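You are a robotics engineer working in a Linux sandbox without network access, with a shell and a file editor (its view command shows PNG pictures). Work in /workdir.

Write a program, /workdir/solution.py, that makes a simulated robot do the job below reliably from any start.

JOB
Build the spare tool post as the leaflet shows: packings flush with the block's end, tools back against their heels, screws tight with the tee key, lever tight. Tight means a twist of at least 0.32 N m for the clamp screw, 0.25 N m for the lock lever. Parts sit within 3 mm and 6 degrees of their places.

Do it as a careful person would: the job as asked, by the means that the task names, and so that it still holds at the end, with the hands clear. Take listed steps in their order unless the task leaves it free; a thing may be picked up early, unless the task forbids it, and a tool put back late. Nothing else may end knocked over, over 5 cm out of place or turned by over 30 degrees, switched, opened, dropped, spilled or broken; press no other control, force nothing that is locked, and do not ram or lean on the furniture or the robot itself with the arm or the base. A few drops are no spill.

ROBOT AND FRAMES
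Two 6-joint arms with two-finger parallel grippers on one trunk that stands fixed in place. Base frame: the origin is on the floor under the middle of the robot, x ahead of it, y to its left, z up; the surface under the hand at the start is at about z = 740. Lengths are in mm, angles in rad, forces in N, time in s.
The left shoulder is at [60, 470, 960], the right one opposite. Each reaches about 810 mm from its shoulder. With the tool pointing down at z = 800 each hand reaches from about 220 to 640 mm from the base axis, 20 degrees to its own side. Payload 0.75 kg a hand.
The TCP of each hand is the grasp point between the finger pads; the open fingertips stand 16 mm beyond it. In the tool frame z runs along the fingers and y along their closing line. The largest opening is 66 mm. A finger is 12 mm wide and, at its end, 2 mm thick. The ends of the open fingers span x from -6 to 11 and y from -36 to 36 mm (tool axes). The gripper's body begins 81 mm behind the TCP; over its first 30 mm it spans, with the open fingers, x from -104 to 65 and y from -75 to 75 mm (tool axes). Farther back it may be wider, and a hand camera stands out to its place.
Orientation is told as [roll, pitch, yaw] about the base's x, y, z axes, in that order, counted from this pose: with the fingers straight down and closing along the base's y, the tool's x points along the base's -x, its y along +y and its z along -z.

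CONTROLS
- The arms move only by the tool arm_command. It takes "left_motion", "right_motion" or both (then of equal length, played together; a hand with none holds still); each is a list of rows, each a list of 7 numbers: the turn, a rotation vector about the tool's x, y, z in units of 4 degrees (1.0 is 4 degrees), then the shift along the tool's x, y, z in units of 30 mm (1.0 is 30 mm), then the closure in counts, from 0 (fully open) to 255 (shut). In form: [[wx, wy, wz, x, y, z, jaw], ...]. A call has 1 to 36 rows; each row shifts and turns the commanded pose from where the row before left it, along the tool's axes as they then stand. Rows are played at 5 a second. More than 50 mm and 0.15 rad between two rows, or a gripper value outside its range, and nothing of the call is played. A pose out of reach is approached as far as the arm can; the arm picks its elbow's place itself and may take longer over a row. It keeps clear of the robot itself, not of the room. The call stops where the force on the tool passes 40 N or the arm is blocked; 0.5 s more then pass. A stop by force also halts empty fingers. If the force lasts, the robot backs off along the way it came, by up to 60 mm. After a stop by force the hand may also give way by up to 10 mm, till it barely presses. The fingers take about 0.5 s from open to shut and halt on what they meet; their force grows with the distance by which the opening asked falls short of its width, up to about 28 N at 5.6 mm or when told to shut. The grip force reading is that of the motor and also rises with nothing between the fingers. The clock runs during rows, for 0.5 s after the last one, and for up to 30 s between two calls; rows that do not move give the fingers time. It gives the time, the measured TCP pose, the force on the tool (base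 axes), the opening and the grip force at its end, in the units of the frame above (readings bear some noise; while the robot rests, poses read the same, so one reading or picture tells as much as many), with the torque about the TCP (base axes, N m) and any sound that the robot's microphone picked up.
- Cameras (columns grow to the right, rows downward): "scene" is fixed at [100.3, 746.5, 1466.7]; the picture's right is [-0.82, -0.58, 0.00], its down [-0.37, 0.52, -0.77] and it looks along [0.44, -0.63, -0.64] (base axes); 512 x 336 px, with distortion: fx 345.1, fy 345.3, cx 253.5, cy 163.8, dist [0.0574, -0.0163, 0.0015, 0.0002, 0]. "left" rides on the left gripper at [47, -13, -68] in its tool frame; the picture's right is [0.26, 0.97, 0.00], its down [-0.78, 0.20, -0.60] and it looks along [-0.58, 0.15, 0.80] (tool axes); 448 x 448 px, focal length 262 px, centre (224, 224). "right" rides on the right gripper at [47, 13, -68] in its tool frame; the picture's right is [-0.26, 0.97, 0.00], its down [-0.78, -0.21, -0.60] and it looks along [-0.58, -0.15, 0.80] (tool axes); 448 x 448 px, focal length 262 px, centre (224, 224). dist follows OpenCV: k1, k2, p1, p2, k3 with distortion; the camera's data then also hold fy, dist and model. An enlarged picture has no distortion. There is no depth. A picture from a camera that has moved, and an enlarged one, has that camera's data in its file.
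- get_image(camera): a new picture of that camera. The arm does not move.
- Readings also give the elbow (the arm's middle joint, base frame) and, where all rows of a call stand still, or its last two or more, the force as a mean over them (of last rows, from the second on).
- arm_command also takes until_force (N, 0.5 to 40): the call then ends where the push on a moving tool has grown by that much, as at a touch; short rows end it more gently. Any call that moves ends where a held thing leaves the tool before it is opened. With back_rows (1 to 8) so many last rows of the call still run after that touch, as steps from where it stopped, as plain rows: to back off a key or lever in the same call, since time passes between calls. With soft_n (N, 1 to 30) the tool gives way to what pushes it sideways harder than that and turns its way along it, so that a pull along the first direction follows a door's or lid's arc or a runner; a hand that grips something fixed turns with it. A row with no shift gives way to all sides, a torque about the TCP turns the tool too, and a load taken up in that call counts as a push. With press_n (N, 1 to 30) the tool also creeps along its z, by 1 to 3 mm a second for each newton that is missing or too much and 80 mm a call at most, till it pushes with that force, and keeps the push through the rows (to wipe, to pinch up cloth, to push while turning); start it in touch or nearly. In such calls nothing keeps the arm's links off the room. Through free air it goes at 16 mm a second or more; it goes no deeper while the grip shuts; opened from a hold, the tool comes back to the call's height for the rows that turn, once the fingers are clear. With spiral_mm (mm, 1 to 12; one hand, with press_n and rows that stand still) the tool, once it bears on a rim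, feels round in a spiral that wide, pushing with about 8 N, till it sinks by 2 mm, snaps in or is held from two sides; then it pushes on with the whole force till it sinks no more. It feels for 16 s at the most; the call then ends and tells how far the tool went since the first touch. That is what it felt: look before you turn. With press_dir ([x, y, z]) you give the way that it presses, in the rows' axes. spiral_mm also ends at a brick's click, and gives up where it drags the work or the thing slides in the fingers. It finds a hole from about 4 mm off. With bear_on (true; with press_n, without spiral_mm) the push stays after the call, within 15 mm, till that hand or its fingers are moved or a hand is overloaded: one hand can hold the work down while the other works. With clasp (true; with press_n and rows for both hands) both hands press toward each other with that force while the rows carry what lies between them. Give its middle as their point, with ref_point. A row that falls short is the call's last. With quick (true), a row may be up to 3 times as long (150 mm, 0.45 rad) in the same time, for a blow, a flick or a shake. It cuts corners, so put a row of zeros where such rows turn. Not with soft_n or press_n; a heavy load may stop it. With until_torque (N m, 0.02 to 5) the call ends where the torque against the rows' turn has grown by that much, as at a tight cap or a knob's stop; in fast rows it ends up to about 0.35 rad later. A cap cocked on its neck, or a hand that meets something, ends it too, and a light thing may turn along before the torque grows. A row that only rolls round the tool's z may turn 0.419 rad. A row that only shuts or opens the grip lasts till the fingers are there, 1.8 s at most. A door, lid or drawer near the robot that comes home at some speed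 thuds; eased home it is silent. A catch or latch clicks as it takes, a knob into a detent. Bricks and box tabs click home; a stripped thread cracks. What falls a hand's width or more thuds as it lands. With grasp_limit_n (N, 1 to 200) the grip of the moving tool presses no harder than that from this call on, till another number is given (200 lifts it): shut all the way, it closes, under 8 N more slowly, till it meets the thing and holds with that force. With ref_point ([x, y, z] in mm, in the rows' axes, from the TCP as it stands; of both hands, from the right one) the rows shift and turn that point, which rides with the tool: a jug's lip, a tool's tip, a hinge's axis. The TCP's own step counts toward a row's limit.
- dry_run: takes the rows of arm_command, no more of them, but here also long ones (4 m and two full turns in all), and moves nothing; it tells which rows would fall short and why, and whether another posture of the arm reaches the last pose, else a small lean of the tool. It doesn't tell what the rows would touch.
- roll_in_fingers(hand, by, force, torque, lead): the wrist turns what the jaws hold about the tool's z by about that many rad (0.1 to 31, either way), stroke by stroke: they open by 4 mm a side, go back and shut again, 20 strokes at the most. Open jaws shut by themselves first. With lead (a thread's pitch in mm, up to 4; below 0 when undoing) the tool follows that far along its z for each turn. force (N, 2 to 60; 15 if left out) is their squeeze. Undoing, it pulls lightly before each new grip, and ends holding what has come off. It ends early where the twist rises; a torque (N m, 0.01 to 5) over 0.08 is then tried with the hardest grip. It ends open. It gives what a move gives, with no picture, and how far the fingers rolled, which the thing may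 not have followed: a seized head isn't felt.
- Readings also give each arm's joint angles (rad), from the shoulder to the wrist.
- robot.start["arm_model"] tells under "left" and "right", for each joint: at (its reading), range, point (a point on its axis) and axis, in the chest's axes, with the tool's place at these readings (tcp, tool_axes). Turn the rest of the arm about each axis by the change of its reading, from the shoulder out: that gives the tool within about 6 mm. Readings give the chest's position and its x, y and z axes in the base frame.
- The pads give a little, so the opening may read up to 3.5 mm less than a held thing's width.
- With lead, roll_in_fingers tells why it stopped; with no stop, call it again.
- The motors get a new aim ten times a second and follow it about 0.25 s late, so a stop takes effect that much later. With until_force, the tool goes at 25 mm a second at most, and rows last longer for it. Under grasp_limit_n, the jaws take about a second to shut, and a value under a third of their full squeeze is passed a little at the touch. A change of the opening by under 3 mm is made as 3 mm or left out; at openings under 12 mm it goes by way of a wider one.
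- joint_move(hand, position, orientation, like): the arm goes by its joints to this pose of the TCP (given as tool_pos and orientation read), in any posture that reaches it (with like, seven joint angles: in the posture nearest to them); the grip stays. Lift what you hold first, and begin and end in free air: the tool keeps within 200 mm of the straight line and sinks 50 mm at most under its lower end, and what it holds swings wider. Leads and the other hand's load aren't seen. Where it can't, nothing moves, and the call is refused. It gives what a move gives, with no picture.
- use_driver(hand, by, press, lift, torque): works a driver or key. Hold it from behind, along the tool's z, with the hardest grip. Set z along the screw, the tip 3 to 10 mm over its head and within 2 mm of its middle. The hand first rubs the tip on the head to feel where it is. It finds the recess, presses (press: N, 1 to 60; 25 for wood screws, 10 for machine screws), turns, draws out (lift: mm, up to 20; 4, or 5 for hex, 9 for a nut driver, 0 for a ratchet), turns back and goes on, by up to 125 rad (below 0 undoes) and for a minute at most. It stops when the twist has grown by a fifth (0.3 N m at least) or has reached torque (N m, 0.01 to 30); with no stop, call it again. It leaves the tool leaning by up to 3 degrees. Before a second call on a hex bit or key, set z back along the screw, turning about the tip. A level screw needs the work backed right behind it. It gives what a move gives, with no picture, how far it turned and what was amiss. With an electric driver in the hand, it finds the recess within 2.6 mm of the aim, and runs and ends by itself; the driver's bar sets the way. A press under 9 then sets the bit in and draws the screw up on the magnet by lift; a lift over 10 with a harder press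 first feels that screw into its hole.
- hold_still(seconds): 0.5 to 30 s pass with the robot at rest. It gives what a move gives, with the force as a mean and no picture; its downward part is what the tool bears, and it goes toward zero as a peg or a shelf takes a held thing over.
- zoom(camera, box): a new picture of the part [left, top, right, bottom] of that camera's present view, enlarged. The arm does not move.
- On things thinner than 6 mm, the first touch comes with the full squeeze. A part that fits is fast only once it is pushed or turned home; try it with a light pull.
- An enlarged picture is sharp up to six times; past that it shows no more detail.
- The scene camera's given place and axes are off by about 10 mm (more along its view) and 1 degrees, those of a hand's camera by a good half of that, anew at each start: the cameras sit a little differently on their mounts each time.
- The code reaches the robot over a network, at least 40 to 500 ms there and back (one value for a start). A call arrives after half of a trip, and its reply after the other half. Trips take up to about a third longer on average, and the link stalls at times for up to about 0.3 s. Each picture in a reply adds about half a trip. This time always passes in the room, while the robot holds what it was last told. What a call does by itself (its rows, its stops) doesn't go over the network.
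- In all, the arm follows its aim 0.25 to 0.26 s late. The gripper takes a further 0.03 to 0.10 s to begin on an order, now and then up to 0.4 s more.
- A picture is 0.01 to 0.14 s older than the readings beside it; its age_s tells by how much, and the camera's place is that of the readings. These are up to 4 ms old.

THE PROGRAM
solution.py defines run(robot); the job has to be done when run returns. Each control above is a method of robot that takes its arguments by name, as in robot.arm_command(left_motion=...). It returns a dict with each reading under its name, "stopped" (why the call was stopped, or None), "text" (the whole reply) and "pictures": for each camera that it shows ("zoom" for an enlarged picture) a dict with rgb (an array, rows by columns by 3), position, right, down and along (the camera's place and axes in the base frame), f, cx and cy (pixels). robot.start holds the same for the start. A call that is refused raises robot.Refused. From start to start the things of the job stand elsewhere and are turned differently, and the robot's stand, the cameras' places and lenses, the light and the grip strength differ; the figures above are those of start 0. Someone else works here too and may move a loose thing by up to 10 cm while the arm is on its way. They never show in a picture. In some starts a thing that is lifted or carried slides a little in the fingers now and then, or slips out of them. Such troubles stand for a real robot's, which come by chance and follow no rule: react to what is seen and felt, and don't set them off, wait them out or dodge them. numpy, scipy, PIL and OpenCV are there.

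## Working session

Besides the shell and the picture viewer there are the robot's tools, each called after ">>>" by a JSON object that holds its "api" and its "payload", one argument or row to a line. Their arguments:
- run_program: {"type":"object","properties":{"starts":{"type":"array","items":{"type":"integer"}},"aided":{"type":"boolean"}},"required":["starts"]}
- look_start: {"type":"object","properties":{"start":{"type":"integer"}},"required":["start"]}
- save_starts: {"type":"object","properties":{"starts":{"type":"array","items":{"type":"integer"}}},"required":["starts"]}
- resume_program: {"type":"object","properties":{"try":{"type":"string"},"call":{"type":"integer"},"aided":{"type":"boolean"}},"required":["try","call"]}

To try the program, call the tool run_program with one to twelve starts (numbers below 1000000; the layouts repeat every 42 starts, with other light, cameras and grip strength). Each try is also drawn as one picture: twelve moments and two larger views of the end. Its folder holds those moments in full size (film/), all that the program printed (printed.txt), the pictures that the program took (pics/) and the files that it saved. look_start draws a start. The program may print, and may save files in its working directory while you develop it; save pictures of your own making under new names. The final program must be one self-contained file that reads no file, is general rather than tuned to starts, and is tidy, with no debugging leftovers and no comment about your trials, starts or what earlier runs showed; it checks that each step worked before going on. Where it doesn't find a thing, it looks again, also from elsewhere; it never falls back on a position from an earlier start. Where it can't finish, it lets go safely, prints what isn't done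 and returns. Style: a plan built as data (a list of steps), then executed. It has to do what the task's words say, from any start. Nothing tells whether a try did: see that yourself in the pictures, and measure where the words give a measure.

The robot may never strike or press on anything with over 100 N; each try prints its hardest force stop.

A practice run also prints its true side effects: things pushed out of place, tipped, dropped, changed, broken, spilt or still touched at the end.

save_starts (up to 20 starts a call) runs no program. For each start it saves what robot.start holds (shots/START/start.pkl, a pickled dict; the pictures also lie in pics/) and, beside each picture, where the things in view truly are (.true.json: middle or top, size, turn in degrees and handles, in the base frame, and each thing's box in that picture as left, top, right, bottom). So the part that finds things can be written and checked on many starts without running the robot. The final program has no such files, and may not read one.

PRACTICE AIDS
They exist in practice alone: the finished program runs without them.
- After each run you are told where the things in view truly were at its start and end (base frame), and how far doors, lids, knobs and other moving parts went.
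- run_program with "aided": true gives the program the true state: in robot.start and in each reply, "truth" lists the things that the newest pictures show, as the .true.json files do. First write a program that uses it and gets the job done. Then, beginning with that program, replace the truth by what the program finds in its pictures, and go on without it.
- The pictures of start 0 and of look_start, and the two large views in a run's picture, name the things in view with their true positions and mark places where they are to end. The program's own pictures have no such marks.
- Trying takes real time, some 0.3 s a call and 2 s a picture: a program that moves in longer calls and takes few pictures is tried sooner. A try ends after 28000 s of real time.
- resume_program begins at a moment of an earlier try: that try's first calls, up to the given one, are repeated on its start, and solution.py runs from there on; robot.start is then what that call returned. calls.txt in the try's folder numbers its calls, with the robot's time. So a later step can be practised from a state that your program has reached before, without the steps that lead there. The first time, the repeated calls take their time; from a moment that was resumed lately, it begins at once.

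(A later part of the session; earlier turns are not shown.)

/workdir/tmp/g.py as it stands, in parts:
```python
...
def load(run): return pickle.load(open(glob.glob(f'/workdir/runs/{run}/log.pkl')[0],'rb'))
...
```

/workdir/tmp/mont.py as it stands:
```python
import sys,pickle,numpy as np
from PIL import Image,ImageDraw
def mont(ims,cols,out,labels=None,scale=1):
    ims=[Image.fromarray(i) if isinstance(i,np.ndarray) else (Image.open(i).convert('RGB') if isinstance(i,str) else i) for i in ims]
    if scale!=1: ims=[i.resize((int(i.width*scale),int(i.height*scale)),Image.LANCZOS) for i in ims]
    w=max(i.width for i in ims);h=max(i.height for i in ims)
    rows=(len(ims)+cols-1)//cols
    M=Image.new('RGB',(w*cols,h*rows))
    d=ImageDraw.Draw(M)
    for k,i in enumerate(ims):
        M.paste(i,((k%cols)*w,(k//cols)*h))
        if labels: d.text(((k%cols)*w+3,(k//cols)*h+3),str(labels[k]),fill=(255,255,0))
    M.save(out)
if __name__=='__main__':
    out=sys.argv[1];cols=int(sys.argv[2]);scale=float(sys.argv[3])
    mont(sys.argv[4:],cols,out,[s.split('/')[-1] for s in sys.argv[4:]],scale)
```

```bash
cd /workdir && cat src/8_handle.py src/9_turn.py
```

```text
# ---------------------------------------------------------------- taking, gauging and putting

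def check_grip(arm, thing, width):
    if not -4.5 < arm.opening - width < 3:
        arm.held = None
        raise Slip(f'the {thing.kind} is not in the fingers')


def check_hold(arm):
    check_grip(arm, arm.held, arm.width)


def close_on(cell, arm, thing, T, g):
    """Shuts the fingers on a thing that is at T, with its grasp g."""
    G, width = (column[g] for column in grasps(thing.kind)[:2])
    cell.travel(arm, T @ G @ at(z=-LOOK), max(WIDE, width + SPARE))
    view = cell.aimed(cell.view(arm, apply(T, thing.shape.corners), 1.4), thing)
    start = view.slid(thing.shape, T, 4 * view.scale(T[:3, 3]), level=True)
    fit = refine(thing.shape, start, belief((0.7, 0.7, 3), (2, 2, 1)), [view], pivot=apply(start, thing.shape.middle))
    if fit.score < 0.3:
        raise Trouble(f'the {thing.kind} is not where it was')
    thing.pose = fit.pose
    arm.grip(width + SPARE)
    for back in (7, 0):
        arm.glide(thing.pose @ G @ at(z=-back), step=8)
        arm.settle(thing.pose @ G @ at(z=-back), sideways=1.2, height=1.0)
    arm.grip(0)
    check_grip(arm, thing, width)
    arm.held, arm.width, thing.in_hand, thing.mounted = thing, width, inv(G), False


def take(cell, arm, thing, T, g):
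    close_on(cell, arm, thing, T, g)
    arm.glide(at(z=45) @ arm.pose, step=8, free=False)
    check_hold(arm)


def let_go(arm, back=LOOK):
    if arm.held is not arm.twin.held:
        arm.held.pose = arm.pose @ arm.held.in_hand
    arm.held = None
    T = arm.pose
    arm.queue(arm.aim(arm.q, 0))
    arm.grip(arm.width + SPARE)
    arm.glide(T @ at(z=-back), step=8, free=False)


def find_in_hand(arm, views):
    """Measures how the held thing sits between the fingers, where it may have turned or slid."""
    thing, best = arm.held, None
    check_hold(arm)
    for turn, slide in ((0, 0), (0, 5), (0.2, 0), (-0.2, 0), (0, 10), (0.4, 0), (-0.4, 0)):
        start = at(z=-slide) @ arm.pose @ about(TIP, ry(turn)) @ thing.in_hand
        prior = belief((2, 6, 2), (3, 1.5, 3), arm.pose)
        fit = refine(thing.shape, start, prior, views, (10, 7, 5, 3, 2, 1.3, 1), apply(arm.pose, TIP))
        best = fit if best is None or fit.score > best.score + 0.03 else best
        if best.score > 0.6:
            break
    if best.score < 0.25:
        raise Trouble(f'the {thing.kind} is not seen in the fingers')
    thing.pose, thing.in_hand = best.pose, inv(arm.pose) @ best.pose


def set_down(cell, arm, T):
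    thing = arm.held
    cell.travel(arm, at(z=30) @ T @ inv(thing.in_hand))
    find_in_hand(arm, [cell.aimed(cell.view(arm, apply(arm.pose @ thing.in_hand, thing.shape.corners), 1.5), thing)])
    for height in (6, -1):
        arm.glide(at(z=height) @ T @ inv(thing.in_hand), step=6, free=height > 0)
    let_go(arm)
    thing.pose = T


def fetch(cell, kind, goals):
    """Gets a thing into a hand so that it can go to one of its goals; returns the arm and the pose to go to."""
    thing = cell.locate(kind)
    for _ in range(4):
        arm, g, T, end = plan_transfer(cell, thing, stances := goals(thing))
        take(cell, arm, thing, T, g)
        if end in stances:
            return arm, end.choice(cell.arms.index(arm), g)
        set_down(cell, arm, end.choice(cell.arms.index(arm), g))
        if not cell.inspect(thing):
            break
    raise Trouble(f'the {kind} could not be taken the right way round')


def hand_over(cell, giver, costs):
    """Passes the held thing to the other hand, which takes it with the cheapest grasp that can be had."""
    taker, thing, points = giver.twin, giver.held, cell.obstacles()
    G, widths, _ = grasps(thing.kind)
    skin = apply(inv(thing.in_hand), gripper_shape(round(giver.width + SPARE)).skin[0])
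    wanted = [g for g in np.flatnonzero(costs < np.inf) if all(
        room(gripper_shape(WIDE), G[g] @ at(z=-back), skin, floor=False) > 7 for back in (0, 20, LOOK))]
    places = np.array([at(x, y, z) @ turn for x in (410, 480) for y in range(-210, 211, 70) for z in (830, 910)
                       for turn in turns(24)])
    holds, takes = places @ inv(thing.in_hand), places[:, None] @ G[wanted]
    total = strain(giver, [holds, holds @ at(z=-LOOK)])[:, None] + strain(taker, [takes, takes @ at(z=-LOOK)]) + costs[wanted]
    total += 2 * (length(places[:, None, :2, 3] - cell.slide.middle[:2]) < 130) + places[:, None, 2, 3] / 200
    for k, w in zip(*np.unravel_index(np.argsort(total, None)[:min(300, (total < np.inf).sum())], total.shape)):
        if min(room(thing.shape, places[k], points), *[room(gripper_shape(WIDE), T, points) for T in (holds[k], takes[k, w])]) > 20:
            cell.travel(giver, holds[k])
            close_on(cell, taker, thing, giver.pose @ thing.in_hand, wanted[w])
            let_go(giver, 70)
            return check_hold(taker)
    raise Trouble(f'the hands cannot pass the {thing.kind}')


def watch(cell, arm, points):
    """Brings the other hand's camera to where it sees these points, across this hand's line of sight."""
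    other, centre, options = arm.twin, points.mean(0), []
    sight = unit((centre - (arm.pose @ arm.lens)[:3, 3])[:2])
    blockers = [(gripper_shape(round(arm.opening)), arm.pose)] + [(t.shape, t.pose) for t in cell.things if t.mounted]
    poses = [other.looking(centre, distance, other.azimuth(centre) + swing * DEG, tilt * DEG, pixel=(0, -0.36))
             for distance, swing, tilt in itertools.product((230, 290), range(-75, 76, 15), (25, 40, 55))]
    for k, T in enumerate([other.pose] + poses):
        camera = T @ other.lens
        eye, (x, y, z) = camera[:3, 3], apply(inv(camera), centre)
        if other.leeway(T) > 0.03 and abs(x) < 0.3 * z and -0.55 * z < y < -0.2 * z and z < 300:
            hidden = np.any([shape.hides(apply(inv(U), eye), apply(inv(U), points)) for shape, U in blockers], 0).mean()
            ray = unit(centre - eye)
            cost = 3 * hidden + 1.5 * (unit(ray[:2]) @ sight) ** 2 + 2 * (ray[2] + 0.5) ** 2 + z / 500 - 0.3 * (k == 0)
            options.append((cost, k, T))
    for _, k, T in sorted(options):
        if k == 0 and other.jaw == 0:
            return
        if cell.apart(other, other.joints(T)) > 35 and room(gripper_shape(66), T, cell.obstacles()) > 20:
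            cell.open_jaw(other, OPEN)
            way = cell.free_way(other, other.joints(T))
            if way and min(cell.apart(other, q) for q in way) > 15:
                return other.follow(way)
    raise Trouble('the other hand finds no place to watch from')


def anchor(cell, views, base):
    """Corrects each view's camera so that the base is seen where it is known to be."""
    for view in views:
        prior = belief(0.3, 1.5)
        fit = refine(base.shape, base.pose, prior, [cell.aimed(view, base)], (8, 5, 3, 2, 1.3, 1), view.target)
        if fit.score > 0.3 and fit.points > 15:
            view.camera = base.pose @ inv(fit.pose) @ view.camera


def remeasure(cell, views, thing, guesses=()):
    """Fits a mounted thing anew, from its last pose and from the guesses; tells whether it was seen clearly."""
    views = [cell.aimed(view, thing) for view in views]
    fits = [refine(thing.shape, T, belief((0.7, 0.7, 3), (2, 2, 1.5)), views, (10, 7, 5, 3, 2, 1.3, 1),
                   apply(T, thing.shape.middle)) for T in (thing.pose, *guesses)]
    fit = max(fits, key=lambda f: f.score)
    if fit.score > 0.3:
        thing.pose = fit.pose
    return fit.score > 0.3


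def gauge(cell, arm, thing, base, guesses=()):
    """Measures a thing against its base with both cameras."""
    held = thing is arm.held
    points = apply(arm.pose @ thing.in_hand if held else thing.pose, thing.shape.corners)
    watch(cell, arm, points[::max(1, len(points) // 24)])
    points = np.concatenate([points, apply(cell.slide.pose, 36 * circle(8)), *[apply(T, thing.shape.corners) for T in guesses]])
    views = [cell.view(a, points, 1.1) for a in cell.arms]
    for view in views:
        view.target = points.mean(0)
    anchor(cell, views, cell.slide)
    if base is not cell.slide and remeasure(cell, views, base):
        anchor(cell, views, base)
    if held:
        return find_in_hand(arm, [cell.aimed(view, thing) for view in views])
    if not remeasure(cell, views, thing, guesses):
        raise Trouble(f'the {thing.kind} is not seen in its place')


def bring(arm, T, tip=(0, 0, 0), **tolerances):
    """Moves the held thing to a pose through free air, taking most care of its point tip."""
    goal = T @ inv(arm.held.in_hand)
    if arm.leeway(goal) < -0.08:
        raise Trouble(f'the {arm.held.kind} sits too askew in the fingers')
    if length(gap(goal, arm.pose) * [50, 50, 50, 1, 1, 1]) > 5:
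        arm.glide(goal, step=8)
    arm.settle(goal, apply(arm.held.in_hand, tip), **tolerances)


def thread_on(cell, kind, base, place, hovers, symmetries=None):
    """Lowers a part over the stud onto its seat, lining it up at each of the hovering heights."""
    seat = cell.slide.pose @ place
    arm, seat = fetch(cell, kind, lambda t: [Stance(cell, t, seat, [at(z=h) for h in (hovers[-1] / 2, *hovers)], symmetries)])
    thing = arm.held
    cell.travel(arm, at(z=hovers[0] + 6) @ seat @ inv(thing.in_hand))
    for hover, below in zip(hovers, [*hovers[1:], 0]):
        for attempt in range(5):
            gauge(cell, arm, thing, cell.slide)
            if base is not cell.slide:
                seat[:2, 3] = base.pose[:2, 3]
            off = gap(at(z=hover) @ seat, thing.pose)
            bring(arm, at(z=hover) @ seat)
            say('   hover', kind, hover, off[:3] / DEG, off[3:], 'left', gap(at(z=hover) @ seat, arm.pose @ thing.in_hand)[3:])
            if length(off[3:5]) > 3 or length(off[:3]) > 3 * DEG:
                continue
            arm.glide(at(z=hover - 12) @ seat @ inv(thing.in_hand), step=3, free=False)
            say('   entry', gap(at(z=hover - 12) @ seat, arm.pose @ thing.in_hand)[3:], arm.reply[arm.side + '_contact_force'])
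            if (arm.pose @ thing.in_hand)[2, 3] < seat[2, 3] + hover - 7:
                break
            bring(arm, at(z=hover + 2) @ seat)
        else:
            raise Trouble(f'the {kind} does not go on')
        arm.glide(at(z=below + 2 * (below > 0)) @ seat @ inv(thing.in_hand), step=6, free=False)
    gauge(cell, arm, thing, cell.slide)
    say('   seated', G(thing.pose, seat), arm.reply[arm.side + '_contact_force'])
    let_go(arm)
    thing.mounted, thing.pose = True, seat
    gauge(cell, arm, thing, cell.slide)
    say('   released', G(thing.pose, seat))
    return thing


def easiest(cell, thing, ways, opening, margin=2.0):
    """Of several ways, each a list of tool poses, the one that an arm takes most easily; and that arm."""
    points = cell.obstacles(thing)
    costs = [(float(strain(arm, way)), a, k) for a, arm in enumerate(cell.arms) for k, way in enumerate(ways)]
    for cost, a, k in sorted(costs):
        if cost < np.inf and all(room(gripper_shape(opening), T, points) > margin for T in ways[k]):
            return cell.arms[a], k
    raise Trouble(f'no hand can get at the {thing.kind}')


def slide_in(cell, kind, place, short, lift):
    """Brings a packing or a tool into its slot from the side, so much short of its place."""
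    block, side = cell.all('block')[0], np.sign(place[1, 3])
    ahead = 2 * (kind == 'tool' and side > 0)

    def seat(x=0, y=0, z=0):
        return block.pose @ at(x - short, y * side, z) @ place

    arm, _ = fetch(cell, kind, lambda t: [Stance(cell, t, seat(ahead, 0, lift), [at(y=13 * side), at(y=26 * side)])])
    thing = arm.held
    cell.travel(arm, seat(ahead, 28, lift + 3) @ inv(thing.in_hand))
    for _ in range(6):
        gauge(cell, arm, thing, block)
        off = gap(seat(ahead, 17, lift), thing.pose)
        say('   beside', kind, off[:3] / DEG, off[3:])
        bring(arm, seat(ahead, 17, lift), height=0.7)
        if length(off[:3]) < 1.5 * DEG and abs(off[5]) < 2:
            arm.glide(seat(ahead, 1, lift) @ inv(thing.in_hand), step=3, free=False)
            gauge(cell, arm, thing, block)
            say('   inside', G(thing.pose, seat(ahead, 1, lift)))
            if length(gap(seat(ahead, 1, lift), thing.pose)[3:]) < 4:
                break
            bring(arm, seat(ahead, 20, lift))
    else:
        raise Trouble(f'the {kind} does not go into its slot')
    bring(arm, seat(0, 0.3, lift / 2))
    arm.glide(seat(0, 0.3, -0.7) @ inv(thing.in_hand), step=2, free=False)
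    let_go(arm)
    thing.mounted = True
    gauge(cell, arm, thing, block)
    say('   released', G(thing.pose, seat()), tr(kind, thing.middle), tr('block', block.middle))
    return thing


def push_flush(cell, packing, place):
    """Pushes a packing on with one fingertip until the other one meets the block's end."""
    block = cell.all('block')[0]
    for _ in range(4):
        short = apply(inv(block.pose @ place), packing.pose[:3, 3])[0]
        if short < 0.8:
            return
        ways = [[block.pose @ at(-26 - back, -15, 12.4) @ tool_axes(0, tilt * DEG) @ at(2.1, 0, -16)
                 for back in (short + 12, short + 4, 3)] for tilt in range(35, 70, 5)]
        arm, k = easiest(cell, packing, ways, 14)
        cell.travel(arm, ways[k][0], 14)
        gauge(cell, arm, packing, block)
        arm.glide(ways[k][1], step=5)
        arm.settle(ways[k][1], height=0.6)
        arm.glide(at(4) @ ways[k][2], step=2.5, free=False)
        arm.glide(at(-20, 0, 15) @ ways[k][2], free=False)
        gauge(cell, arm, packing, block, [block.pose @ place @ at(x) for x in np.arange(0, short, 4)])
        say('   pushed', G(packing.pose, block.pose @ place), tr('packing', packing.middle), tr('block', block.middle))
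    raise Trouble('the packing does not end flush with the block')


def push_to_heel(cell, tool, packing):
    """Takes a tool by the last of its shank and slides it back against its packing's heel."""
    block = cell.all('block')[0]
    for _ in range(4):
        short = apply(inv(packing.pose), tool.pose[:3, 3])[0] - 16
        if short < 0.8:
            return
        holds = [at(32, 0, 8) @ tool_axes(np.pi, tilt * DEG) @ at(2.1, 0, -16) for tilt in range(35, 70, 5)]
        arm, k = easiest(cell, tool, [[tool.pose @ at(x) @ H for x in (12, 0, -short)] for H in holds], 18, 1.0)
        cell.travel(arm, tool.pose @ at(12) @ holds[k], 20)
        gauge(cell, arm, tool, block)
        arm.glide(tool.pose @ holds[k], step=4)
        arm.settle(tool.pose @ holds[k])
        arm.grip(8)
        goal = pose(arm.pose, arm.pose[:3, 3] - (short + 0.2) * tool.pose[:3, 0])
        arm.glide(goal, step=2, free=False)
        say('   slid', short, G(arm.pose, goal), arm.opening)
        arm.grip(20)
        arm.glide(at(-20, 0, 15) @ arm.pose, free=False)
        gauge(cell, arm, tool, block, [tool.pose @ at(-short * k) for k in (0.5, 1)])
        gauge(cell, arm, packing, block)
        say('   pushed', G(tool.pose, packing.pose @ at(16, 0, 5)), tr('tool', tool.middle), tr('packing', packing.middle))
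    raise Trouble('the tool does not meet its heel')


# ---------------------------------------------------------------- screws

PITCH, LEAD_IN, SCREW_TRAVEL = 1.25, 6.6, 15.3
AJAR = 20


def swept(T, angles):
    """The motions that turn clockwise about a pose's z by these angles."""
    return [T @ rz(-angle) @ inv(T) for angle in angles]


def insert_screw(cell, hole):
    """Stands a screw in the plain mouth of its hole, and starts its thread."""
    block = cell.all('block')[0]
    mouth, angles = block.pose @ at(*hole - LEAD_IN * Z), np.arange(1, 5) * 12 * DEG
    arm, T = fetch(cell, 'screw', lambda t: [Stance(cell, t, mouth, [at(z=16), *swept(mouth, angles)])])
    screw, turn = arm.held, pose(inv(block.pose) @ T)

    def over(height):
        return block.pose @ at(*hole + height * Z) @ turn

    cell.travel(arm, over(16) @ inv(screw.in_hand))
    for _ in range(6):
        gauge(cell, arm, screw, block)
        off = gap(over(3), screw.pose)
        say('   over', off[:3] / DEG, off[3:])
        bring(arm, over(3))
        if length(off[3:5]) > 2.5 or length(off[:3]) > 3 * DEG:
            continue
        for height in (-2, -LEAD_IN - 1):
            arm.glide(over(height) @ inv(screw.in_hand), step=2, free=False)
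            arm.settle(over(height) @ inv(screw.in_hand), screw.in_hand[:3, 3], 0.8, 1.6, tries=2, free=False)
        gauge(cell, arm, screw, block)
        say('   in', G(screw.pose, over(0)))
        if apply(inv(over(0)), screw.pose[:3, 3])[2] < 1.8 - LEAD_IN:
            way = [over(-LEAD_IN - 2) @ rz(-angle) @ inv(screw.in_hand) for angle in angles]
            arm.glide(*itertools.takewhile(lambda U: arm.leeway(U) > 0, way), free=False)
            let_go(arm, 20)
            screw.mounted, screw.pose = True, over(-LEAD_IN)
            return screw
        bring(arm, over(5))
    raise Trouble('the screw does not go into its hole')


def stroke_room(cell, screw, T, rolls):
    points = cell.obstacles(screw)
    points = points[length(points - T[:3, 3]) < 190]
    return np.array([room(gripper_shape(AJAR), T @ rz(roll), points, floor=False) for roll in rolls])


def plan_strokes(cell, screw, head, sinking):
    """The arm, the tool pose at the start of the best stroke of the wrist round a head, and that stroke's angle."""
    rolls, options = np.arange(-160, 161, 10) * DEG, []
    for arm in cell.arms:
        for swing in np.arange(-60, 61, 20) * DEG:
            poses = [at(*head) @ tool_axes(arm.azimuth(head) + swing, tilt * DEG) @ at(z=-12.5) for tilt in range(5, 46, 5)]
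            for T in [T for T in poses if arm.leeway(T) > 0.05 and arm.joints(T)[2] > 0.85][:4]:
                rolled = T @ np.array([rz(roll) for roll in rolls])
                fine = (arm.leeway(rolled) > 0.05) & (abs(rolled[:, 2, 1]) < 0.58)
                for U in (T, at(z=-sinking) @ T):
                    fine[fine] = stroke_room(cell, screw, U, rolls[fine]) > 2.8
                turned = np.unwrap(heading(rolled[:, :3, 1].T))
                for first, span in itertools.product(range(len(rolls)), range(2, 15)):
                    if first + span < len(rolls) and fine[first:first + span + 1].all():
                        gain = (turned[first] - turned[first + span]) / (span + 12) * (1 - 0.5 * (np.pi - lean(T)))
                        options.append((gain, arm, rolled[first], rolls[span] - rolls[0]))
    if not options:
        raise Trouble('no hand can turn the screw')
    return max(options, key=lambda option: option[0])[1:]


def twirl(cell, screw, head, sinking, more):
    """Turns a head with strokes of the wrist while it sinks by so much, and on for some more mm of thread."""
    arm, T, span = plan_strokes(cell, screw, head, sinking)
    say('   strokes', arm.side, round(180 - lean(T) / DEG), round(span / DEG), arm.joints(T))
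    cell.travel(arm, T @ rz(span / 2) @ at(z=-40), AJAR)
    arm.glide(T @ rz(span / 2) @ at(z=-8), step=8)
    arm.settle(T @ rz(span / 2), 12.5 * Z, 0.7, 1.0)
    arm.roll(-span / 2)
    arm.send()
    for sunk in np.arange(0, sinking + more, 0.8 * span * PITCH / (2 * np.pi)):
        arm.settle(at(z=-min(sunk, sinking)) @ T, 12.5 * Z, 0.9, 1.0, tries=2)
        try:
            for opening, angle in ((10, span), (AJAR, -span)):
                arm.set_jaw(opening)
                arm.queue(arm.command)
                arm.roll(angle)
            arm.send()
        except Slip:
            arm.grip(AJAR)
            break
    arm.glide(arm.pose @ at(z=-40), free=False)
    return arm


def run_down(cell, screw, hole):
    """Turns a screw with the fingers until it stands on the tool."""
    block, left = cell.all('block')[0], SCREW_TRAVEL - LEAD_IN
    for _ in range(8):
        sinking = np.clip(left, 0, 4.8)
        head = apply(block.pose, hole + (27 - SCREW_TRAVEL + max(left, 0)) * Z)
        last = sinking >= left
        arm = twirl(cell, screw, head, sinking, 1.0 * last)
        gauge(cell, arm, screw, block, [screw.pose @ at(z=-sinking * k) for k in (0.5, 1)])
        left = apply(inv(block.pose), screw.pose[:3, 3])[2] - hole[2] + SCREW_TRAVEL
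        say('   ran', round(left, 2), tr('screw', screw.middle), tr('block', block.middle))
        if last and left < 0.7:
            return
    raise Trouble('the screw does not run down')


# ---------------------------------------------------------------- the key

SOCKET = Shape().line(*3.53 * circle(6), 3.53 * X)


def find_socket(cell, screw):
    """The pose of the hexagon in a screw's head, by a look from above."""
    block, top = cell.all('block')[0], apply(screw.pose, 30 * Z)
    arm = min(cell.arms, key=lambda a: length(top - shoulder(a.side)) + 1000 * bool(a.held))
    for swing in (0, 0.6, -0.6):
        if cell.look_from_above(arm, top, 170, swing):
            view = cell.view(arm, np.concatenate([apply(block.pose, block.shape.corners), [top]]), 1.0)
            view.target = top
            anchor(cell, [view], cell.slide)
            if remeasure(cell, [view], block):
                anchor(cell, [view], block)
            remeasure(cell, [view], screw)
            top = apply(screw.pose, 30 * Z)
            fit = max((refine(SOCKET, at(*top) @ rz(a * DEG), belief((0.1, 0.1, 5), (0.5, 0.5, 0.2)), [view], (5, 3, 2, 1.3, 1))
                       for a in range(0, 60, 10)), key=lambda f: f.score)
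            if fit.score > 0.7:
                return fit.pose
    raise Trouble('the socket of the screw is not seen')
```

```bash
cd /workdir && cat src/dev.py exp/x13.py; cat src/2_vision.py
```

```text
import pickle,time,sys,os,traceback
np.set_printoptions(precision=2,suppress=True,linewidth=200)
class Dev: pass
D=Dev();D.views=[];D.tag='';D.calls=0;D.truth={};D.moves=[];D.t0=time.time();D.clock=0
class Spy:
    Refused=None
    def __init__(s,r): s.r=r;s.start=r.start;s.Refused=r.Refused
    def __getattr__(s,n):
        f=getattr(s.r,n)
        def g(**k):
            D.calls+=1;r=f(**k);D.last=r;D.clock=r.get('clock',D.clock)
            if r.get('stopped'): say('   !!',n,r['stopped'])
            if 'sound' in r.get('text','').lower() or 'heard' in r.get('text','').lower(): say('   SOUND',[l for l in r['text'].split('\n') if 'sound' in l.lower() or 'heard' in l.lower()])
            return r
        return g
_view=Arm.view
def _v(self,*a,**k):
    v=_view(self,*a,**k);v.log=dict(png=cv2.imencode('.png',v.rgb)[1],f=v.f,c=v.centre+.5,camera=v.camera.copy(),tag=D.tag,call=D.calls,side=self.side,q=self.q.copy(),pose=self.pose,opening=self.opening,truth=D.last.get('truth'),fits=[],lens=self.lens.copy());D.views.append(v.log);return v
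Arm.view=_v
_refine=refine
def kind_of(sh): return next((k for k,v in SHAPES.items() if v is sh),None)
def refine(shape,start,prior,views,*a,**k):
    f=_refine(shape,start,prior,views,*a,**k)
    for v in views:
        if hasattr(v,'log'): v.log['fits'].append((kind_of(shape),f.pose,f.score,f.points,start,v.camera.copy()))
    return f
def P(T): return f"[{T[0,3]:.1f} {T[1,3]:.1f} {T[2,3]:.1f} | "+' '.join(f'{a:.1f}' for a in Rotation.from_matrix(T[:3,:3]).as_euler('xyz',degrees=True))+']'
def G(A,B): g=gap(A,B);return f"(rot {g[:3]/DEG} mm {g[3:]})"
D.out=None
def say(*a):
    if D.out is None: D.out=open('log.txt','w')
    print(f'{D.calls:4d} {D.clock:5.0f}s',*a,file=D.out,flush=True)
def dump():
    pickle.dump(D.views,open('log.pkl','wb'));pickle.dump(D.moves,open('moves.pkl','wb'));say('real',round(time.time()-D.t0),'cpu',round(time.process_time()))
def state_of(c):
    T=c.things;ix=lambda t:None if t is None else T.index(t)
    return dict(things=[dict(t.__dict__) for t in T],arms=[{**{k:v for k,v in a.__dict__.items() if k not in('robot','reply','held','twin')},'held':ix(a.held)} for a in c.arms],extra={k:v for k,v in c.__dict__.items() if k not in('robot','arms','slide','things','sightings','watch')})
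def keep(c,name):
    pickle.dump(dict(state_of(c),call=D.calls),open(f'state_{name}.pkl','wb'));say('== kept',name)
def restore(robot,s):
    c=Cell.__new__(Cell);c.robot=robot;c.things=[Thing(**t) for t in s['things']];c.slide=c.things[0];c.sightings=[];c.arms=[];c.__dict__.update(s['extra'])
    for a in s['arms']:
        A=Arm.__new__(Arm);A.jolted=False;A.__dict__.update(a);A.robot=robot;A.rows=[];A.held=None if a['held'] is None else c.things[a['held']];c.arms.append(A)
    c.arms[0].twin,c.arms[1].twin=c.arms[::-1]
    D.calls=s['call'];return c
def run(robot):
    robot=Spy(robot)
    try: experiment(robot)
    except Exception: say(traceback.format_exc())
    dump()

_follow=Arm.follow
def _f(self,path,*a,**k):
    q0=self.q.copy();lead=self.lead.copy();band=self.band.copy()
    try: _follow(self,path,*a,**k)
    finally: D.moves.append(dict(side=self.side,tag=D.tag,call=D.calls,q0=q0,path=np.array(path),q=self.q.copy(),lead=lead,band=band,cmd=inverse(self.side,self.command),W=np.r_[self.reply[self.side+'_ft_torque'],self.reply[self.side+'_contact_force']]))
Arm.follow=_f

def traced(name,info=None):
    f=globals()[name]
    def g(*a,**k):
        old=D.tag;D.tag=name
        try: r=f(*a,**k)
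        finally: D.tag=old
        if info: say(' ',name,info(r,*a))
        return r
    globals()[name]=g
traced('take',lambda r,c,a,t,T,g:f"{t.kind} {a.side} moved {G(t.pose,T)} opening {a.opening} of {a.width} tilt {180-lean(a.pose)/DEG:.0f} score {D.views[-1]['fits'][-1][2]:.2f}")
traced('set_down',lambda r,c,a,T:P(T));traced('gauge',lambda r,c,a,t,*b:[[(f[0],round(f[2],2),f[3]) for f in v['fits']] for v in D.views[-2:]])
_insp=Cell.inspect
def _i(s,t):
    old=D.tag;D.tag='inspect';p=t.pose;r=_insp(s,t);D.tag=old;say('  inspect',t.kind,r,P(t.pose),G(t.pose,p));return r
Cell.inspect=_i
def resume(robot,run,name):
    s=pickle.load(open(f'/workdir/runs/{run}/state_{name}.pkl','rb'))
    old='fitted' in s['things'][0]
    if old: s['things'][0]['mounted']=s['things'][0].pop('fitted')
    c=restore(robot,s)
    if old:
        c.things+=[Thing(k,T) for k,T in pickle.load(open(f'/workdir/tmp/found{run.split("start")[1]}.pkl','rb'))]
        c.table=c.slide.pose[:3,3]+np.array([(x,y,-53.6) for x in range(-200,300,12) for y in range(-590,550,12)])
    for a in c.arms: a.reply=robot.start
    return c
def shots(c,arm,pt,r,tag):
    D.tag=tag
    return [c.view(a,pt+r*np.r_[np.eye(3),-np.eye(3)],1.0) for a in (arm,arm.twin)]
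def tr(name,near,r=14):
    T=[t for v in D.views[-2:] for t in (v['truth'] or []) if name in t['name'] and length(np.subtract(t['centre'][:2],near[:2]))<r and t['centre'][2]>795]
    return (T[-1]['centre'],T[-1]['yaw'],T[-1]['tilt']) if T else None
def FT(a): return a.reply[a.side+'_contact_force'],a.reply[a.side+'_ft_torque']
def experiment(robot):
    c=resume(robot,'038_start0','in0')
    s=[t for t in c.all('screw') if t.mounted][0];hole=SCREW_HOLES[0];block=c.all('block')[0]
    key=c.all('key')[0];say(c.inspect(key));c.key_home=key.pose
    L,R=c.arms
    S=find_socket(c,s);say(P(S),tr('screw',s.middle))
    GG,W,_=grasps('key')
    s0=Stance(c,key,key.pose);cost=s0.costs[1].min(0)+np.where((W<10)&(GG[:,2,3]<66),0,np.inf);g=cost.argmin()
    while not s0.check(1,g): cost=s0.costs[1].min(0)+np.where((W<10)&(GG[:,2,3]<66),0,np.inf);g=cost.argmin()
    take(c,R,key,s0.choice(1,g),g)
    tilt=np.arccos(-GG[:,2,2])/DEG
    hand_over(c,R,np.where((W>10)&(abs(tilt-52.5)<1)&(GG[:,2,0]<0),0,np.inf))
    say('passed',L.opening,P(key.in_hand));D.tag='ho';shots(c,L,key.middle,60,'ho')
    Ts=[S@rz(k*60*DEG) for k in range(6)];T=min(Ts,key=lambda T:strain(L,[T@inv(key.in_hand)]))
    say([float(strain(L,[T@inv(key.in_hand)])) for T in Ts])
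    c.travel(L,at(z=15)@T@inv(key.in_hand))
    gauge(c,L,key,block);say(G(key.pose,at(z=15)@T))
    bring(L,at(z=4)@T)
    c.T=T;keep(c,'key')
    tip=T[:3,3]
    for sw,tl in((-40,50),(40,50),(0,50),(0,30)):
        U=R.looking(tip,170,R.azimuth(tip)+sw*DEG,tl*DEG)
        say(sw,R.leeway(U),c.apart(R,R.joints(U)),room(gripper_shape(66),U,c.obstacles()))
        if R.leeway(U)>.03 and c.apart(R,R.joints(U))>0 and room(gripper_shape(66),U,c.obstacles())>10:
            c.travel(R,U);D.tag='tip';c.view(R,tip+20*np.r_[np.eye(3),-np.eye(3)],1.0)
    D.tag='tip';c.view(L)

# ---------------------------------------------------------------- models and how they are fitted to pictures

class Shape:
    """A union of convex solids, with the edges that a camera sees on them."""

    def __init__(self):
        self.solids, self.lines, self.rims, self.rods, self.sampled = [], [], [], [], {}

    def hull(self, corners, paint='steel'):
        self.solids.append((ConvexHull(corners), paint))
        return self

    def line(self, *corners):
        self.lines += [np.array(pair, float) for pair in zip(corners, corners[1:])]
        return self

    def rim(self, centre, radius, normal=Z):
        self.rims.append((along(normal, centre), radius))
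        return self

    def box(self, low, high, paint='steel', edges='xyz'):
        corners = np.array(list(itertools.product(*zip(low, high))), float)
        for a, b in itertools.combinations(corners, 2):
            if (a != b).sum() == 1 and 'xyz'[(a != b).argmax()] in edges:
                self.line(a, b)
        return self.hull(corners, paint)

    def rounded_box(self, low, high, radius, paint):
        inner = Shape().box(np.add(low, radius), np.subtract(high, radius))
        self.rods += [(along(b - a, a), length(b - a), radius) for a, b in inner.lines]
        bulges = radius * unit(np.array(list(itertools.product((-1, -0.4, 0, 0.4, 1), repeat=3))))
        return self.hull((inner.corners[:, None] + bulges).reshape(-1, 3), paint)

    def rod(self, start, end, radius, paint='steel', rims=(0, 1)):
        T, height = along(np.subtract(end, start), start), length(np.subtract(end, start))
        self.rods.append((T, height, radius))
        self.rims += [(T @ at(z=k * height), radius) for k in rims]
        return self.hull(np.concatenate([apply(T @ at(z=z), radius * circle(16)) for z in (0, height)]), paint)

    def planes(self):
        faces = [np.unique(hull.equations.round(6), axis=0) for hull, _ in self.solids]
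        return np.concatenate(faces), np.cumsum([0] + [len(f) for f in faces[:-1]])

    def corners(self):
        return np.concatenate([hull.points[hull.vertices] for hull, _ in self.solids])

    def middle(self):
        return (self.corners.min(0) + self.corners.max(0)) / 2

    def radius(self):
        return length(self.corners - self.middle).max()

    def skin(self):
        """Points all over the surface, and the paint of each."""
        points, paints = [], []
        for hull, paint in self.solids:
            found, step = [], np.clip(np.cbrt(hull.volume) / 10, 1.5, 5 if self.radius < 200 else 10)
            for triangle in hull.points[hull.simplices]:
                n = int(2 * length(triangle - triangle[[1, 2, 0]]).max() / step) + 1
                i, j = np.triu_indices(n + 1)
                found.append(np.stack([i, j - i, n - j], 1) @ triangle / n)
            found = np.concatenate(found)
            points.append(found[np.unique(np.floor(found / step + 0.01), axis=0, return_index=True)[1]])
            paints += [paint] * len(points[-1])
        return np.concatenate(points), np.array(paints)

    def distance(self, points):
        """How far each point is outside the shape (less than the true distance near corners)."""
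        planes, firsts = self.planes
        return np.maximum.reduceat(points @ planes[:, :3].T + planes[:, 3], firsts, 1).min(1)

    def hides(self, eye, points, inset=0.25):
        planes, firsts = self.planes
        near = points @ planes[:, :3].T + planes[:, 3] + inset
        fall = near - (planes[:, :3] @ eye + planes[:, 3] + inset)
        cut = near / np.where(abs(fall) < 1e-9, 1e-9, fall)
        enter = np.maximum.reduceat(np.where(fall > -1e-9, cut, 0), firsts, 1)
        leave = np.minimum.reduceat(np.where(fall > -1e-9, 1, cut), firsts, 1)
        return (np.maximum(enter, 0) < np.minimum(leave, 1)).any(1)

    def edges(self, eye, step):
        """Points on the edges that the shape itself leaves in sight, and the edges' directions."""
        step = 1.4 ** round(np.log(step) / np.log(1.4))
        if step not in self.sampled:
            pieces = [sample_line(a, b, step) for a, b in self.lines]
            for T, radius in self.rims:
                ring = circle(max(8, int(2 * np.pi * radius / step)))
                pieces.append((apply(T, radius * ring), np.cross(Z, ring) @ T[:3, :3].T))
            self.sampled[step] = [tuple(np.concatenate(part) for part in zip(*pieces))]
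        pieces = list(self.sampled[step])
        for T, height, radius in self.rods:
            e = apply(inv(T), eye)
            for side in (-1, 1):
                foot = T @ rz(heading(e) + side * np.arccos(min(1, radius / length(e[:2]))))
                pieces.append(sample_line(*apply(foot, [[radius, 0, 0], [radius, 0, height]]), step))
        points, directions = (np.concatenate(part) for part in zip(*pieces))
        seen = ~self.hides(eye, points) if self.solids else np.ones(len(points), bool)
        return points[seen], directions[seen]


def circle(n):
    a = np.arange(n) * 2 * np.pi / n
    return np.stack([np.cos(a), np.sin(a), 0 * a], 1)


def sample_line(a, b, step):
    n = max(1, int(length(b - a) / step))
    return a + np.outer((np.arange(n) + 0.5) / n, b - a), np.tile(unit(b - a), (n, 1))


MARGIN = 60
TINTS = {'table': [(0.3, 0.1), (0.45, 0.16)], 'steel': [(0.06, 0.04), (0.14, 0.16)],
         'brass': [(0.23, 0.6), (0.08, 0.4)], 'wood': [(0.28, 0.4)], 'bronze': [(0.52, 0.42), (0.65, 0.6)],
         'green': [(-0.45, 0.4)], 'red': [(0.8, 0.12)]}
PAINTS = [*TINTS, 'dark']


def edge_strength(across, lengthwise):
    g = np.maximum(across - 1.5 * lengthwise, 0) ** 2
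    return g / (g + 0.025 ** 2)


class View:
    """A picture with the pose of its camera, and the (shape, pose) pairs that may block its sight."""

    def __init__(self, picture, camera, blockers=()):
        self.rgb, self.f, self.camera, self.blockers = picture['rgb'], picture['f'], camera, list(blockers)
        self.centre = np.array([picture['cx'], picture['cy']]) - 0.5
        smooth = cv2.GaussianBlur(self.rgb.astype(np.float32), (0, 0), 1.0)
        level = cv2.GaussianBlur(smooth.mean(2), (0, 0), 5)[..., None] + 14
        self.gx, self.gy = (cv2.Sobel(smooth, cv2.CV_32F, *d, scale=1 / 8) / level for d in ((1, 0), (0, 1)))

    def pixels(self, points):
        P = apply(inv(self.camera), points)
        return self.centre + self.f * P[..., :2] / np.maximum(P[..., 2:], 1)

    def ground(self, pixels, height):
        """Where the rays through these pixels meet a level plane."""
        flat = (np.asarray(pixels, float) - self.centre) / self.f
        rays = flat @ self.camera[:3, :2].T + self.camera[:3, 2]
        return self.camera[:3, 3] + rays * (height - self.camera[2, 3]) / np.minimum(rays[..., 2:], -0.05)

    def sees(self, points):
        u, eye = self.pixels(points), self.camera[:3, 3]
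        seen = ((u > 2) & (u < len(self.rgb) - 3)).all(1) & ((points - eye) @ self.camera[:3, 2] > 15)
        for shape, T in self.blockers:
            rays, middle = points[seen] - eye, apply(T, shape.middle) - eye
            if (length(np.cross(unit(rays), middle)) < shape.radius).any():
                seen[seen] = ~shape.hides(apply(inv(T), eye), apply(inv(T), points[seen]))
        return seen

    def outline(self, shape, T, spacing=7):
        """The points of a shape's edges in sight, their pixels and the edges' normals there."""
        eye = apply(inv(T), self.camera[:3, 3])
        points, directions = shape.edges(eye, max(0.5, spacing * length(eye) / self.f))
        points = apply(T, points)
        seen = self.sees(points)
        points, directions = points[seen], directions[seen] @ T[:3, :3].T
        u = self.pixels(points)
        return points, u, unit(self.pixels(points + 0.01 * directions) - u)[:, ::-1] * [1, -1]

    def crossings(self, u, normals, reach):
        """The picture's edges met along each normal: how far away they are and how clear."""
        steps, tangents = np.arange(-reach, reach + 1), normals[:, ::-1] * [1, -1]
        gx = gy = 0
        for aside in (-1.5, 0, 1.5):
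            where = ((u + aside * tangents)[:, None] + steps[:, None] * normals[:, None]).astype(np.float32)
            gx, gy = (s + cv2.remap(g, where, None, cv2.INTER_LINEAR) / 3 for s, g in ((gx, self.gx), (gy, self.gy)))
        across, lengthwise = (length(gx * d[:, None, :1] + gy * d[:, None, 1:]) for d in (normals, tangents))
        a, b, c = across[:, :-2], across[:, 1:-1], across[:, 2:]
        offsets = steps[1:-1] + np.clip((a - c) / np.minimum(2 * (a - 2 * b + c), -1e-9), -0.5, 0.5)
        return offsets, np.where((b >= a) & (b > c), edge_strength(b, lengthwise[:, 1:-1]), 0)

    def edge_maps(self):
        """For eight directions, how near each pixel is to an edge with that normal."""
        maps = []
        for c, s, _ in circle(16)[:8]:
            g = edge_strength(length(self.gx * c + self.gy * s), length(self.gy * c - self.gx * s))
            maps.append(cv2.GaussianBlur(cv2.dilate(g.astype(np.float32), np.ones((3, 3))), (0, 0), 1.5))
        return np.pad(maps, ((0, 0), (MARGIN, MARGIN), (MARGIN, MARGIN)))

    def paints(self):
        """How much each pixel looks like each paint, by the logarithms of red / green and green / blue."""
        logs = np.log(cv2.GaussianBlur(self.rgb.astype(np.float32), (0, 0), 1.0) + 18)
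        u, v, level = logs[..., 0] - logs[..., 1], logs[..., 1] - logs[..., 2], logs[..., 0]
        misfit = np.array([np.min([(u - a) ** 2 + (v - b) ** 2 for a, b in tints], 0) for tints in TINTS.values()])
        like = np.exp((misfit.min(0) - misfit) / 0.01)
        like /= like.sum(0)
        glare = like[1] * (self.rgb[..., 1] > 225) / 2
        like[1:3] += [-glare, glare]
        usual = np.average(level, weights=like[0] + 1e-6)
        return np.dstack([*like, like[1] * np.clip(0.5 + 3 * (usual - level), 0, 1)])

    def silhouette(self, *placed):
        """For each pixel, the number of the paint that the (shape, pose) pairs put there, else 0."""
        mask = np.zeros(self.rgb.shape[:2], np.uint8)
        for shape, T in placed:
            for hull, paint in shape.solids:
                corners = apply(T, hull.points)
                if ((corners - self.camera[:3, 3]) @ self.camera[:3, 2]).max() > 15:
                    outline = cv2.convexHull(np.int32(8 * self.pixels(corners)))
                    cv2.fillConvexPoly(mask, outline, PAINTS.index(paint), shift=3)
        return mask

    def clear(self):
        """The pixels that no blocker covers."""
        return cv2.erode(np.uint8(self.silhouette(*self.blockers) == 0), np.ones((5, 5)), borderValue=0)

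    def scale(self, point):
        """Pixels to the mm at a point."""
        return self.f / length(point - self.camera[:3, 3])

    def overlap(self, shape, T):
        """How well a shape covers its paints, and leaves none of them uncovered close by."""
        mask = self.silhouette((shape, T))
        near = cv2.dilate(mask, np.ones((int(16 * self.scale(apply(T, shape.middle))) | 1,) * 2))
        where = (near > 0) & (self.clear > 0)
        paints, inside = self.paints[where], mask[where] > 0
        like = 0.6 * (1 - paints[:, 0]) + 0.4 * paints[np.arange(len(paints)), np.where(inside, mask[where], near[where])]
        return like[inside].sum() / (inside.sum() + like[~inside].sum() + 1)

    def best_shift(self, shape, T, reach):
        """The shift in pixels that lays a shape's edges best on the picture's, and how well."""
        points, u, normals = self.outline(shape, T, 8)
        total, reach = 0, int(min(reach, MARGIN))
        for (a, b), k in zip(u.round().astype(int) + MARGIN, np.round(heading(normals.T) * 8 / np.pi).astype(int) % 8):
            total = total + self.edge_maps[k, b - reach:b + reach + 1:2, a - reach:a + reach + 1:2]
        if len(u) == 0:
            return np.zeros(2), 0.0
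        return np.array(np.unravel_index(total.argmax(), total.shape))[::-1] * 2 - reach, total.max() / (len(u) + 5)

    def slid(self, shape, T, reach, level=False):
        """A pose moved across the picture, or on its level, to where its edges fit best."""
        middle = apply(T, shape.middle if shape.solids else np.zeros(3))
        shift, _ = self.best_shift(shape, T, reach)
        if level:
            return at(*self.ground(self.pixels(middle) + shift, middle[2]) - middle) @ T
        return at(*self.camera[:3, :2] @ shift * apply(inv(self.camera), middle)[2] / self.f) @ T


@dataclass
class Fit:
    pose: np.ndarray
    information: np.ndarray
    score: float
    points: int


def refine(shape, start, prior, views, widths=(8, 5, 3, 2, 1.3, 1), pivot=None):
    """Fits a shape's edges to the views.  The prior tells how well start is known, about the pivot."""
    to_pivot = np.eye(4) if pivot is None else at(*apply(inv(start), pivot))
    first = T = start @ to_pivot
    for width in widths:
        rows, offsets, strengths = [], [], []
        for view in views:
            points, u, normals = view.outline(shape, T @ inv(to_pivot))
            if len(points) < 3:
                continue
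            P = apply(inv(view.camera), points)
            pull = view.f / P[:, 2:] * np.c_[normals, -(normals * P[:, :2]).sum(1) / P[:, 2]] @ view.camera[:3, :3].T
            rows.append(np.c_[np.cross(points - T[:3, 3], pull), pull])
            for store, found in zip((offsets, strengths), view.crossings(u, normals, int(3 * width + 2))):
                store.append(found)
        if sum(map(len, rows)) < 8:
            return Fit(start, np.zeros((6, 6)), 0.0, 0)
        J, offsets, strengths = (np.concatenate(part) for part in (rows, offsets, strengths))
        step, so_far = np.zeros(6), gap(T, first)
        for _ in range(4):
            votes = strengths * np.exp(-0.5 * ((offsets - (J @ step)[:, None]) / width) ** 2)
            total = votes.sum(1)
            weights = total / (total + 0.25) / (2 * width) ** 2
            information = J.T @ (J * weights[:, None])
            wanted = (votes * offsets).sum(1) / (total + 1e-9)
            step = np.linalg.solve(information + prior, J.T @ (weights * wanted) - prior @ so_far)
        T = nudge(T, step)
    score = (strengths * np.exp(-0.5 * ((offsets - (J @ step)[:, None]) / 1.5) ** 2)).max(1).mean()
    return Fit(T @ inv(to_pivot), information, score, len(J))
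```

```bash
cd /workdir && ./L 044 | tail -20; cat tmp/s.py; cat tmp/g.py; python -c "
import pickle
v=pickle.load(open('runs/044_start0/log.pkl','rb'))
for t in v[-2]['truth']: print(t)
"
```

```text
/workdir/runs/044_start0
 478 1088s inspect key True [687.9 -359.1 744.8 | 0.4 -0.2 -65.4] (rot [-0.4 -0.59 -0.52] mm [ 2.48 -0.83 -0.67])
 478 1088s True
 480 1094s [569.6 51.7 866.3 | 0.0 0.0 41.0] ([575.0, 51.0, 852.0], 74.0, 0)
 492 1124s take key right moved (rot [0.07 0.34 0.76] mm [-5.65 1.69 -2.1 ]) opening 4.8 of 6 tilt 68 score 0.67
 505 1160s passed 12.9 [80.6 -0.0 68.7 | 180.0 52.5 -0.0]
 507 1160s [inf, 3.748062740369911, 1.9599489453060772, inf, inf, inf]
 511 1172s (rot [ 0.03 0.73 -0.86] mm [-0.51 0.3 -0.1 ])
 514 1179s == kept key
 514 1179s -40 0.19443333743845181 -67.41143576858218 25.0
 514 1179s 40 0.17221683565810242 25.939710686808255 25.0
 516 1182s 0 0.04984185336298963 -13.171869446904381 25.0
 516 1182s 0 0.026195570626283304 -49.78938709602454 25.0
 517 1182s real 61 cpu 4
# usage: s.py run tag|calls... : montage of views with their last fits per kind
exec(open('/workdir/tmp/g.py').read())
import os
run=sys.argv[1];L=load(run+'*');sel=[]
for a in sys.argv[2:]:
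    if a.isdigit(): sel+=[l for l in L if l['call']==int(a)]
    elif '-' in a and a[0].isdigit(): x,y=map(int,a.split('-'));sel+=[l for l in L if x<=l['call']<=y]
    else: sel+=[l for l in L if l['tag']==a]
ims=[];sc=float(os.environ.get('S',1))
for l in sel:
    last={}
    for f in l['fits']: last[f[0]]=f
    v=mk(l);items=[(SHAPES[k],v.camera@inv(f[5])@f[1]) for k,f in last.items() if k]
    ims.append(draw(v,[] if os.environ.get('N') else items,sc,float(os.environ.get('GM',.7))))
mont(ims,min(len(ims),int(os.environ.get('C',3))),'tmp/m.png',[f"{l['call']} {l['side']} {l['tag']}" for l in sel])
import sys,glob;sys.path.insert(0,'/workdir/tmp')
exec(''.join(open(f).read() for f in sorted(glob.glob('/workdir/src/[0-9]_*.py'))))
import pickle
from mont import mont
np.set_printoptions(precision=2,suppress=True,linewidth=200)
def P(T): return f"[{T[0,3]:.1f} {T[1,3]:.1f} {T[2,3]:.1f} | "+' '.join(f'{a:.1f}' for a in Rotation.from_matrix(T[:3,:3]).as_euler('xyz',degrees=True))+']'
def load(run): return pickle.load(open(glob.glob(f'/workdir/runs/{run}/log.pkl')[0],'rb'))
def mk(l,cam=None):
    v=View(dict(rgb=cv2.imdecode(l['png'],1),f=l['f'],cx=l['c'][0],cy=l['c'][1]),l['camera'] if cam is None else cam,[(finger_shape(round(l['opening'])),l['pose'])]);v.log=l;return v
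def draw(view,items,scale=1.5,gamma=.7,flip=True):
    im=cv2.resize((255*(view.rgb/255)**gamma).astype(np.uint8),None,fx=scale,fy=scale,interpolation=cv2.INTER_CUBIC)
    for k,(sh,T) in enumerate(items):
        for u in view.outline(sh,T,5)[1]: cv2.circle(im,tuple(np.round(((u+.5)*scale-.5)*8).astype(int)),7,[(0,255,255),(255,255,0),(255,0,255),(0,255,0)][k%4],-1,cv2.LINE_AA,3)
    return np.ascontiguousarray(im[::-1,::-1]) if flip else im
_d=open('/workdir/src/dev.py').read()
exec('def restore'+_d.split('def restore')[1].split('def run')[0].replace("D.calls=s['call'];",""))
def state(run,name): return restore(None,pickle.load(open(glob.glob(f'/workdir/runs/{run}*/state_{name}.pkl')[0],'rb')))
{'name': 'bronze pivot sleeve', 'centre': [560.0, 30.0, 818.0], 'size': [18.0, 18.0, 48.0], 'yaw': 119.0, 'tilt': 0, 'foot_top_z': [794.0, 842.0]}
{'name': 'seating ring', 'centre': [560.0, 30.0, 798.0], 'size': [54.0, 54.0, 8.0], 'yaw': -90.0, 'tilt': 0, 'foot_top_z': [794.0, 802.0]}
{'name': 'slotted tool block', 'centre': [560.0, 30.0, 823.0], 'size': [56.0, 52.0, 42.0], 'yaw': 90.0, 'tilt': 0, 'foot_top_z': [802.0, 844.0]}
{'name': 'heeled packing', 'centre': [574.0, 9.0, 820.0], 'size': [12.0, 78.0, 17.0], 'yaw': 91.0, 'tilt': 0, 'foot_top_z': [812.0, 829.0]}
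{'name': 'green lathe tool', 'centre': [558.0, 8.0, 823.0], 'size': [12.0, 96.0, 12.0], 'yaw': 91.0, 'tilt': 0, 'foot_top_z': [817.0, 829.0]}
{'name': 'heeled packing', 'centre': [548.0, 51.0, 820.0], 'size': [12.0, 78.0, 17.0], 'yaw': -89.0, 'tilt': 0, 'foot_top_z': [812.0, 829.0]}
{'name': 'green lathe tool', 'centre': [564.0, 51.0, 823.0], 'size': [12.0, 96.0, 12.0], 'yaw': -89.0, 'tilt': 0, 'foot_top_z': [817.0, 829.0]}
{'name': 'tall post collar', 'centre': [542.0, -382.0, 754.0], 'size': [24.0, 24.0, 28.0], 'yaw': 34.0, 'tilt': 0, 'foot_top_z': [740.0, 768.0]}
{'name': 'brass thrust washer', 'centre': [659.0, -107.0, 762.0], 'size': [28.0, 28.0, 5.0], 'yaw': -126.0, 'tilt': 0, 'foot_top_z': [760.0, 765.0]}
{'name': 'clamp screw', 'centre': [412.0, -49.0, 745.0], 'size': [13.0, 13.0, 30.0], 'yaw': -64.0, 'tilt': 81, 'foot_top_z': [737.0, 754.0]}
{'name': 'clamp screw', 'centre': [575.0, 51.0, 852.0], 'size': [13.0, 13.0, 30.0], 'yaw': 74.0, 'tilt': 0, 'foot_top_z': [837.0, 867.0]}
{'name': 'clamp screw', 'centre': [367.0, -268.0, 745.0], 'size': [13.0, 13.0, 30.0], 'yaw': 87.0, 'tilt': 81, 'foot_top_z': [735.0, 755.0]}
{'name': 'clamp screw', 'centre': [370.0, -354.0, 745.0], 'size': [13.0, 13.0, 30.0], 'yaw': 96.0, 'tilt': 81, 'foot_top_z': [737.0, 754.0]}
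{'name': 'lock lever', 'centre': [650.0, -264.0, 751.0], 'size': [30.0, 83.0, 44.0], 'yaw': -16.0, 'tilt': 90, 'foot_top_z': [730.0, 772.0]}
{'name': 'red tee key', 'centre': [574.0, 51.0, 923.0], 'size': [72.0, 14.0, 106.0], 'yaw': 161.0, 'tilt': 0, 'foot_top_z': [870.0, 976.0]}
{'name': 'washer peg', 'centre': [659.0, -107.0, 752.0], 'size': [44.0, 44.0, 24.0], 'yaw': -126.0, 'tilt': 0, 'foot_top_z': [740.0, 764.0]}
```

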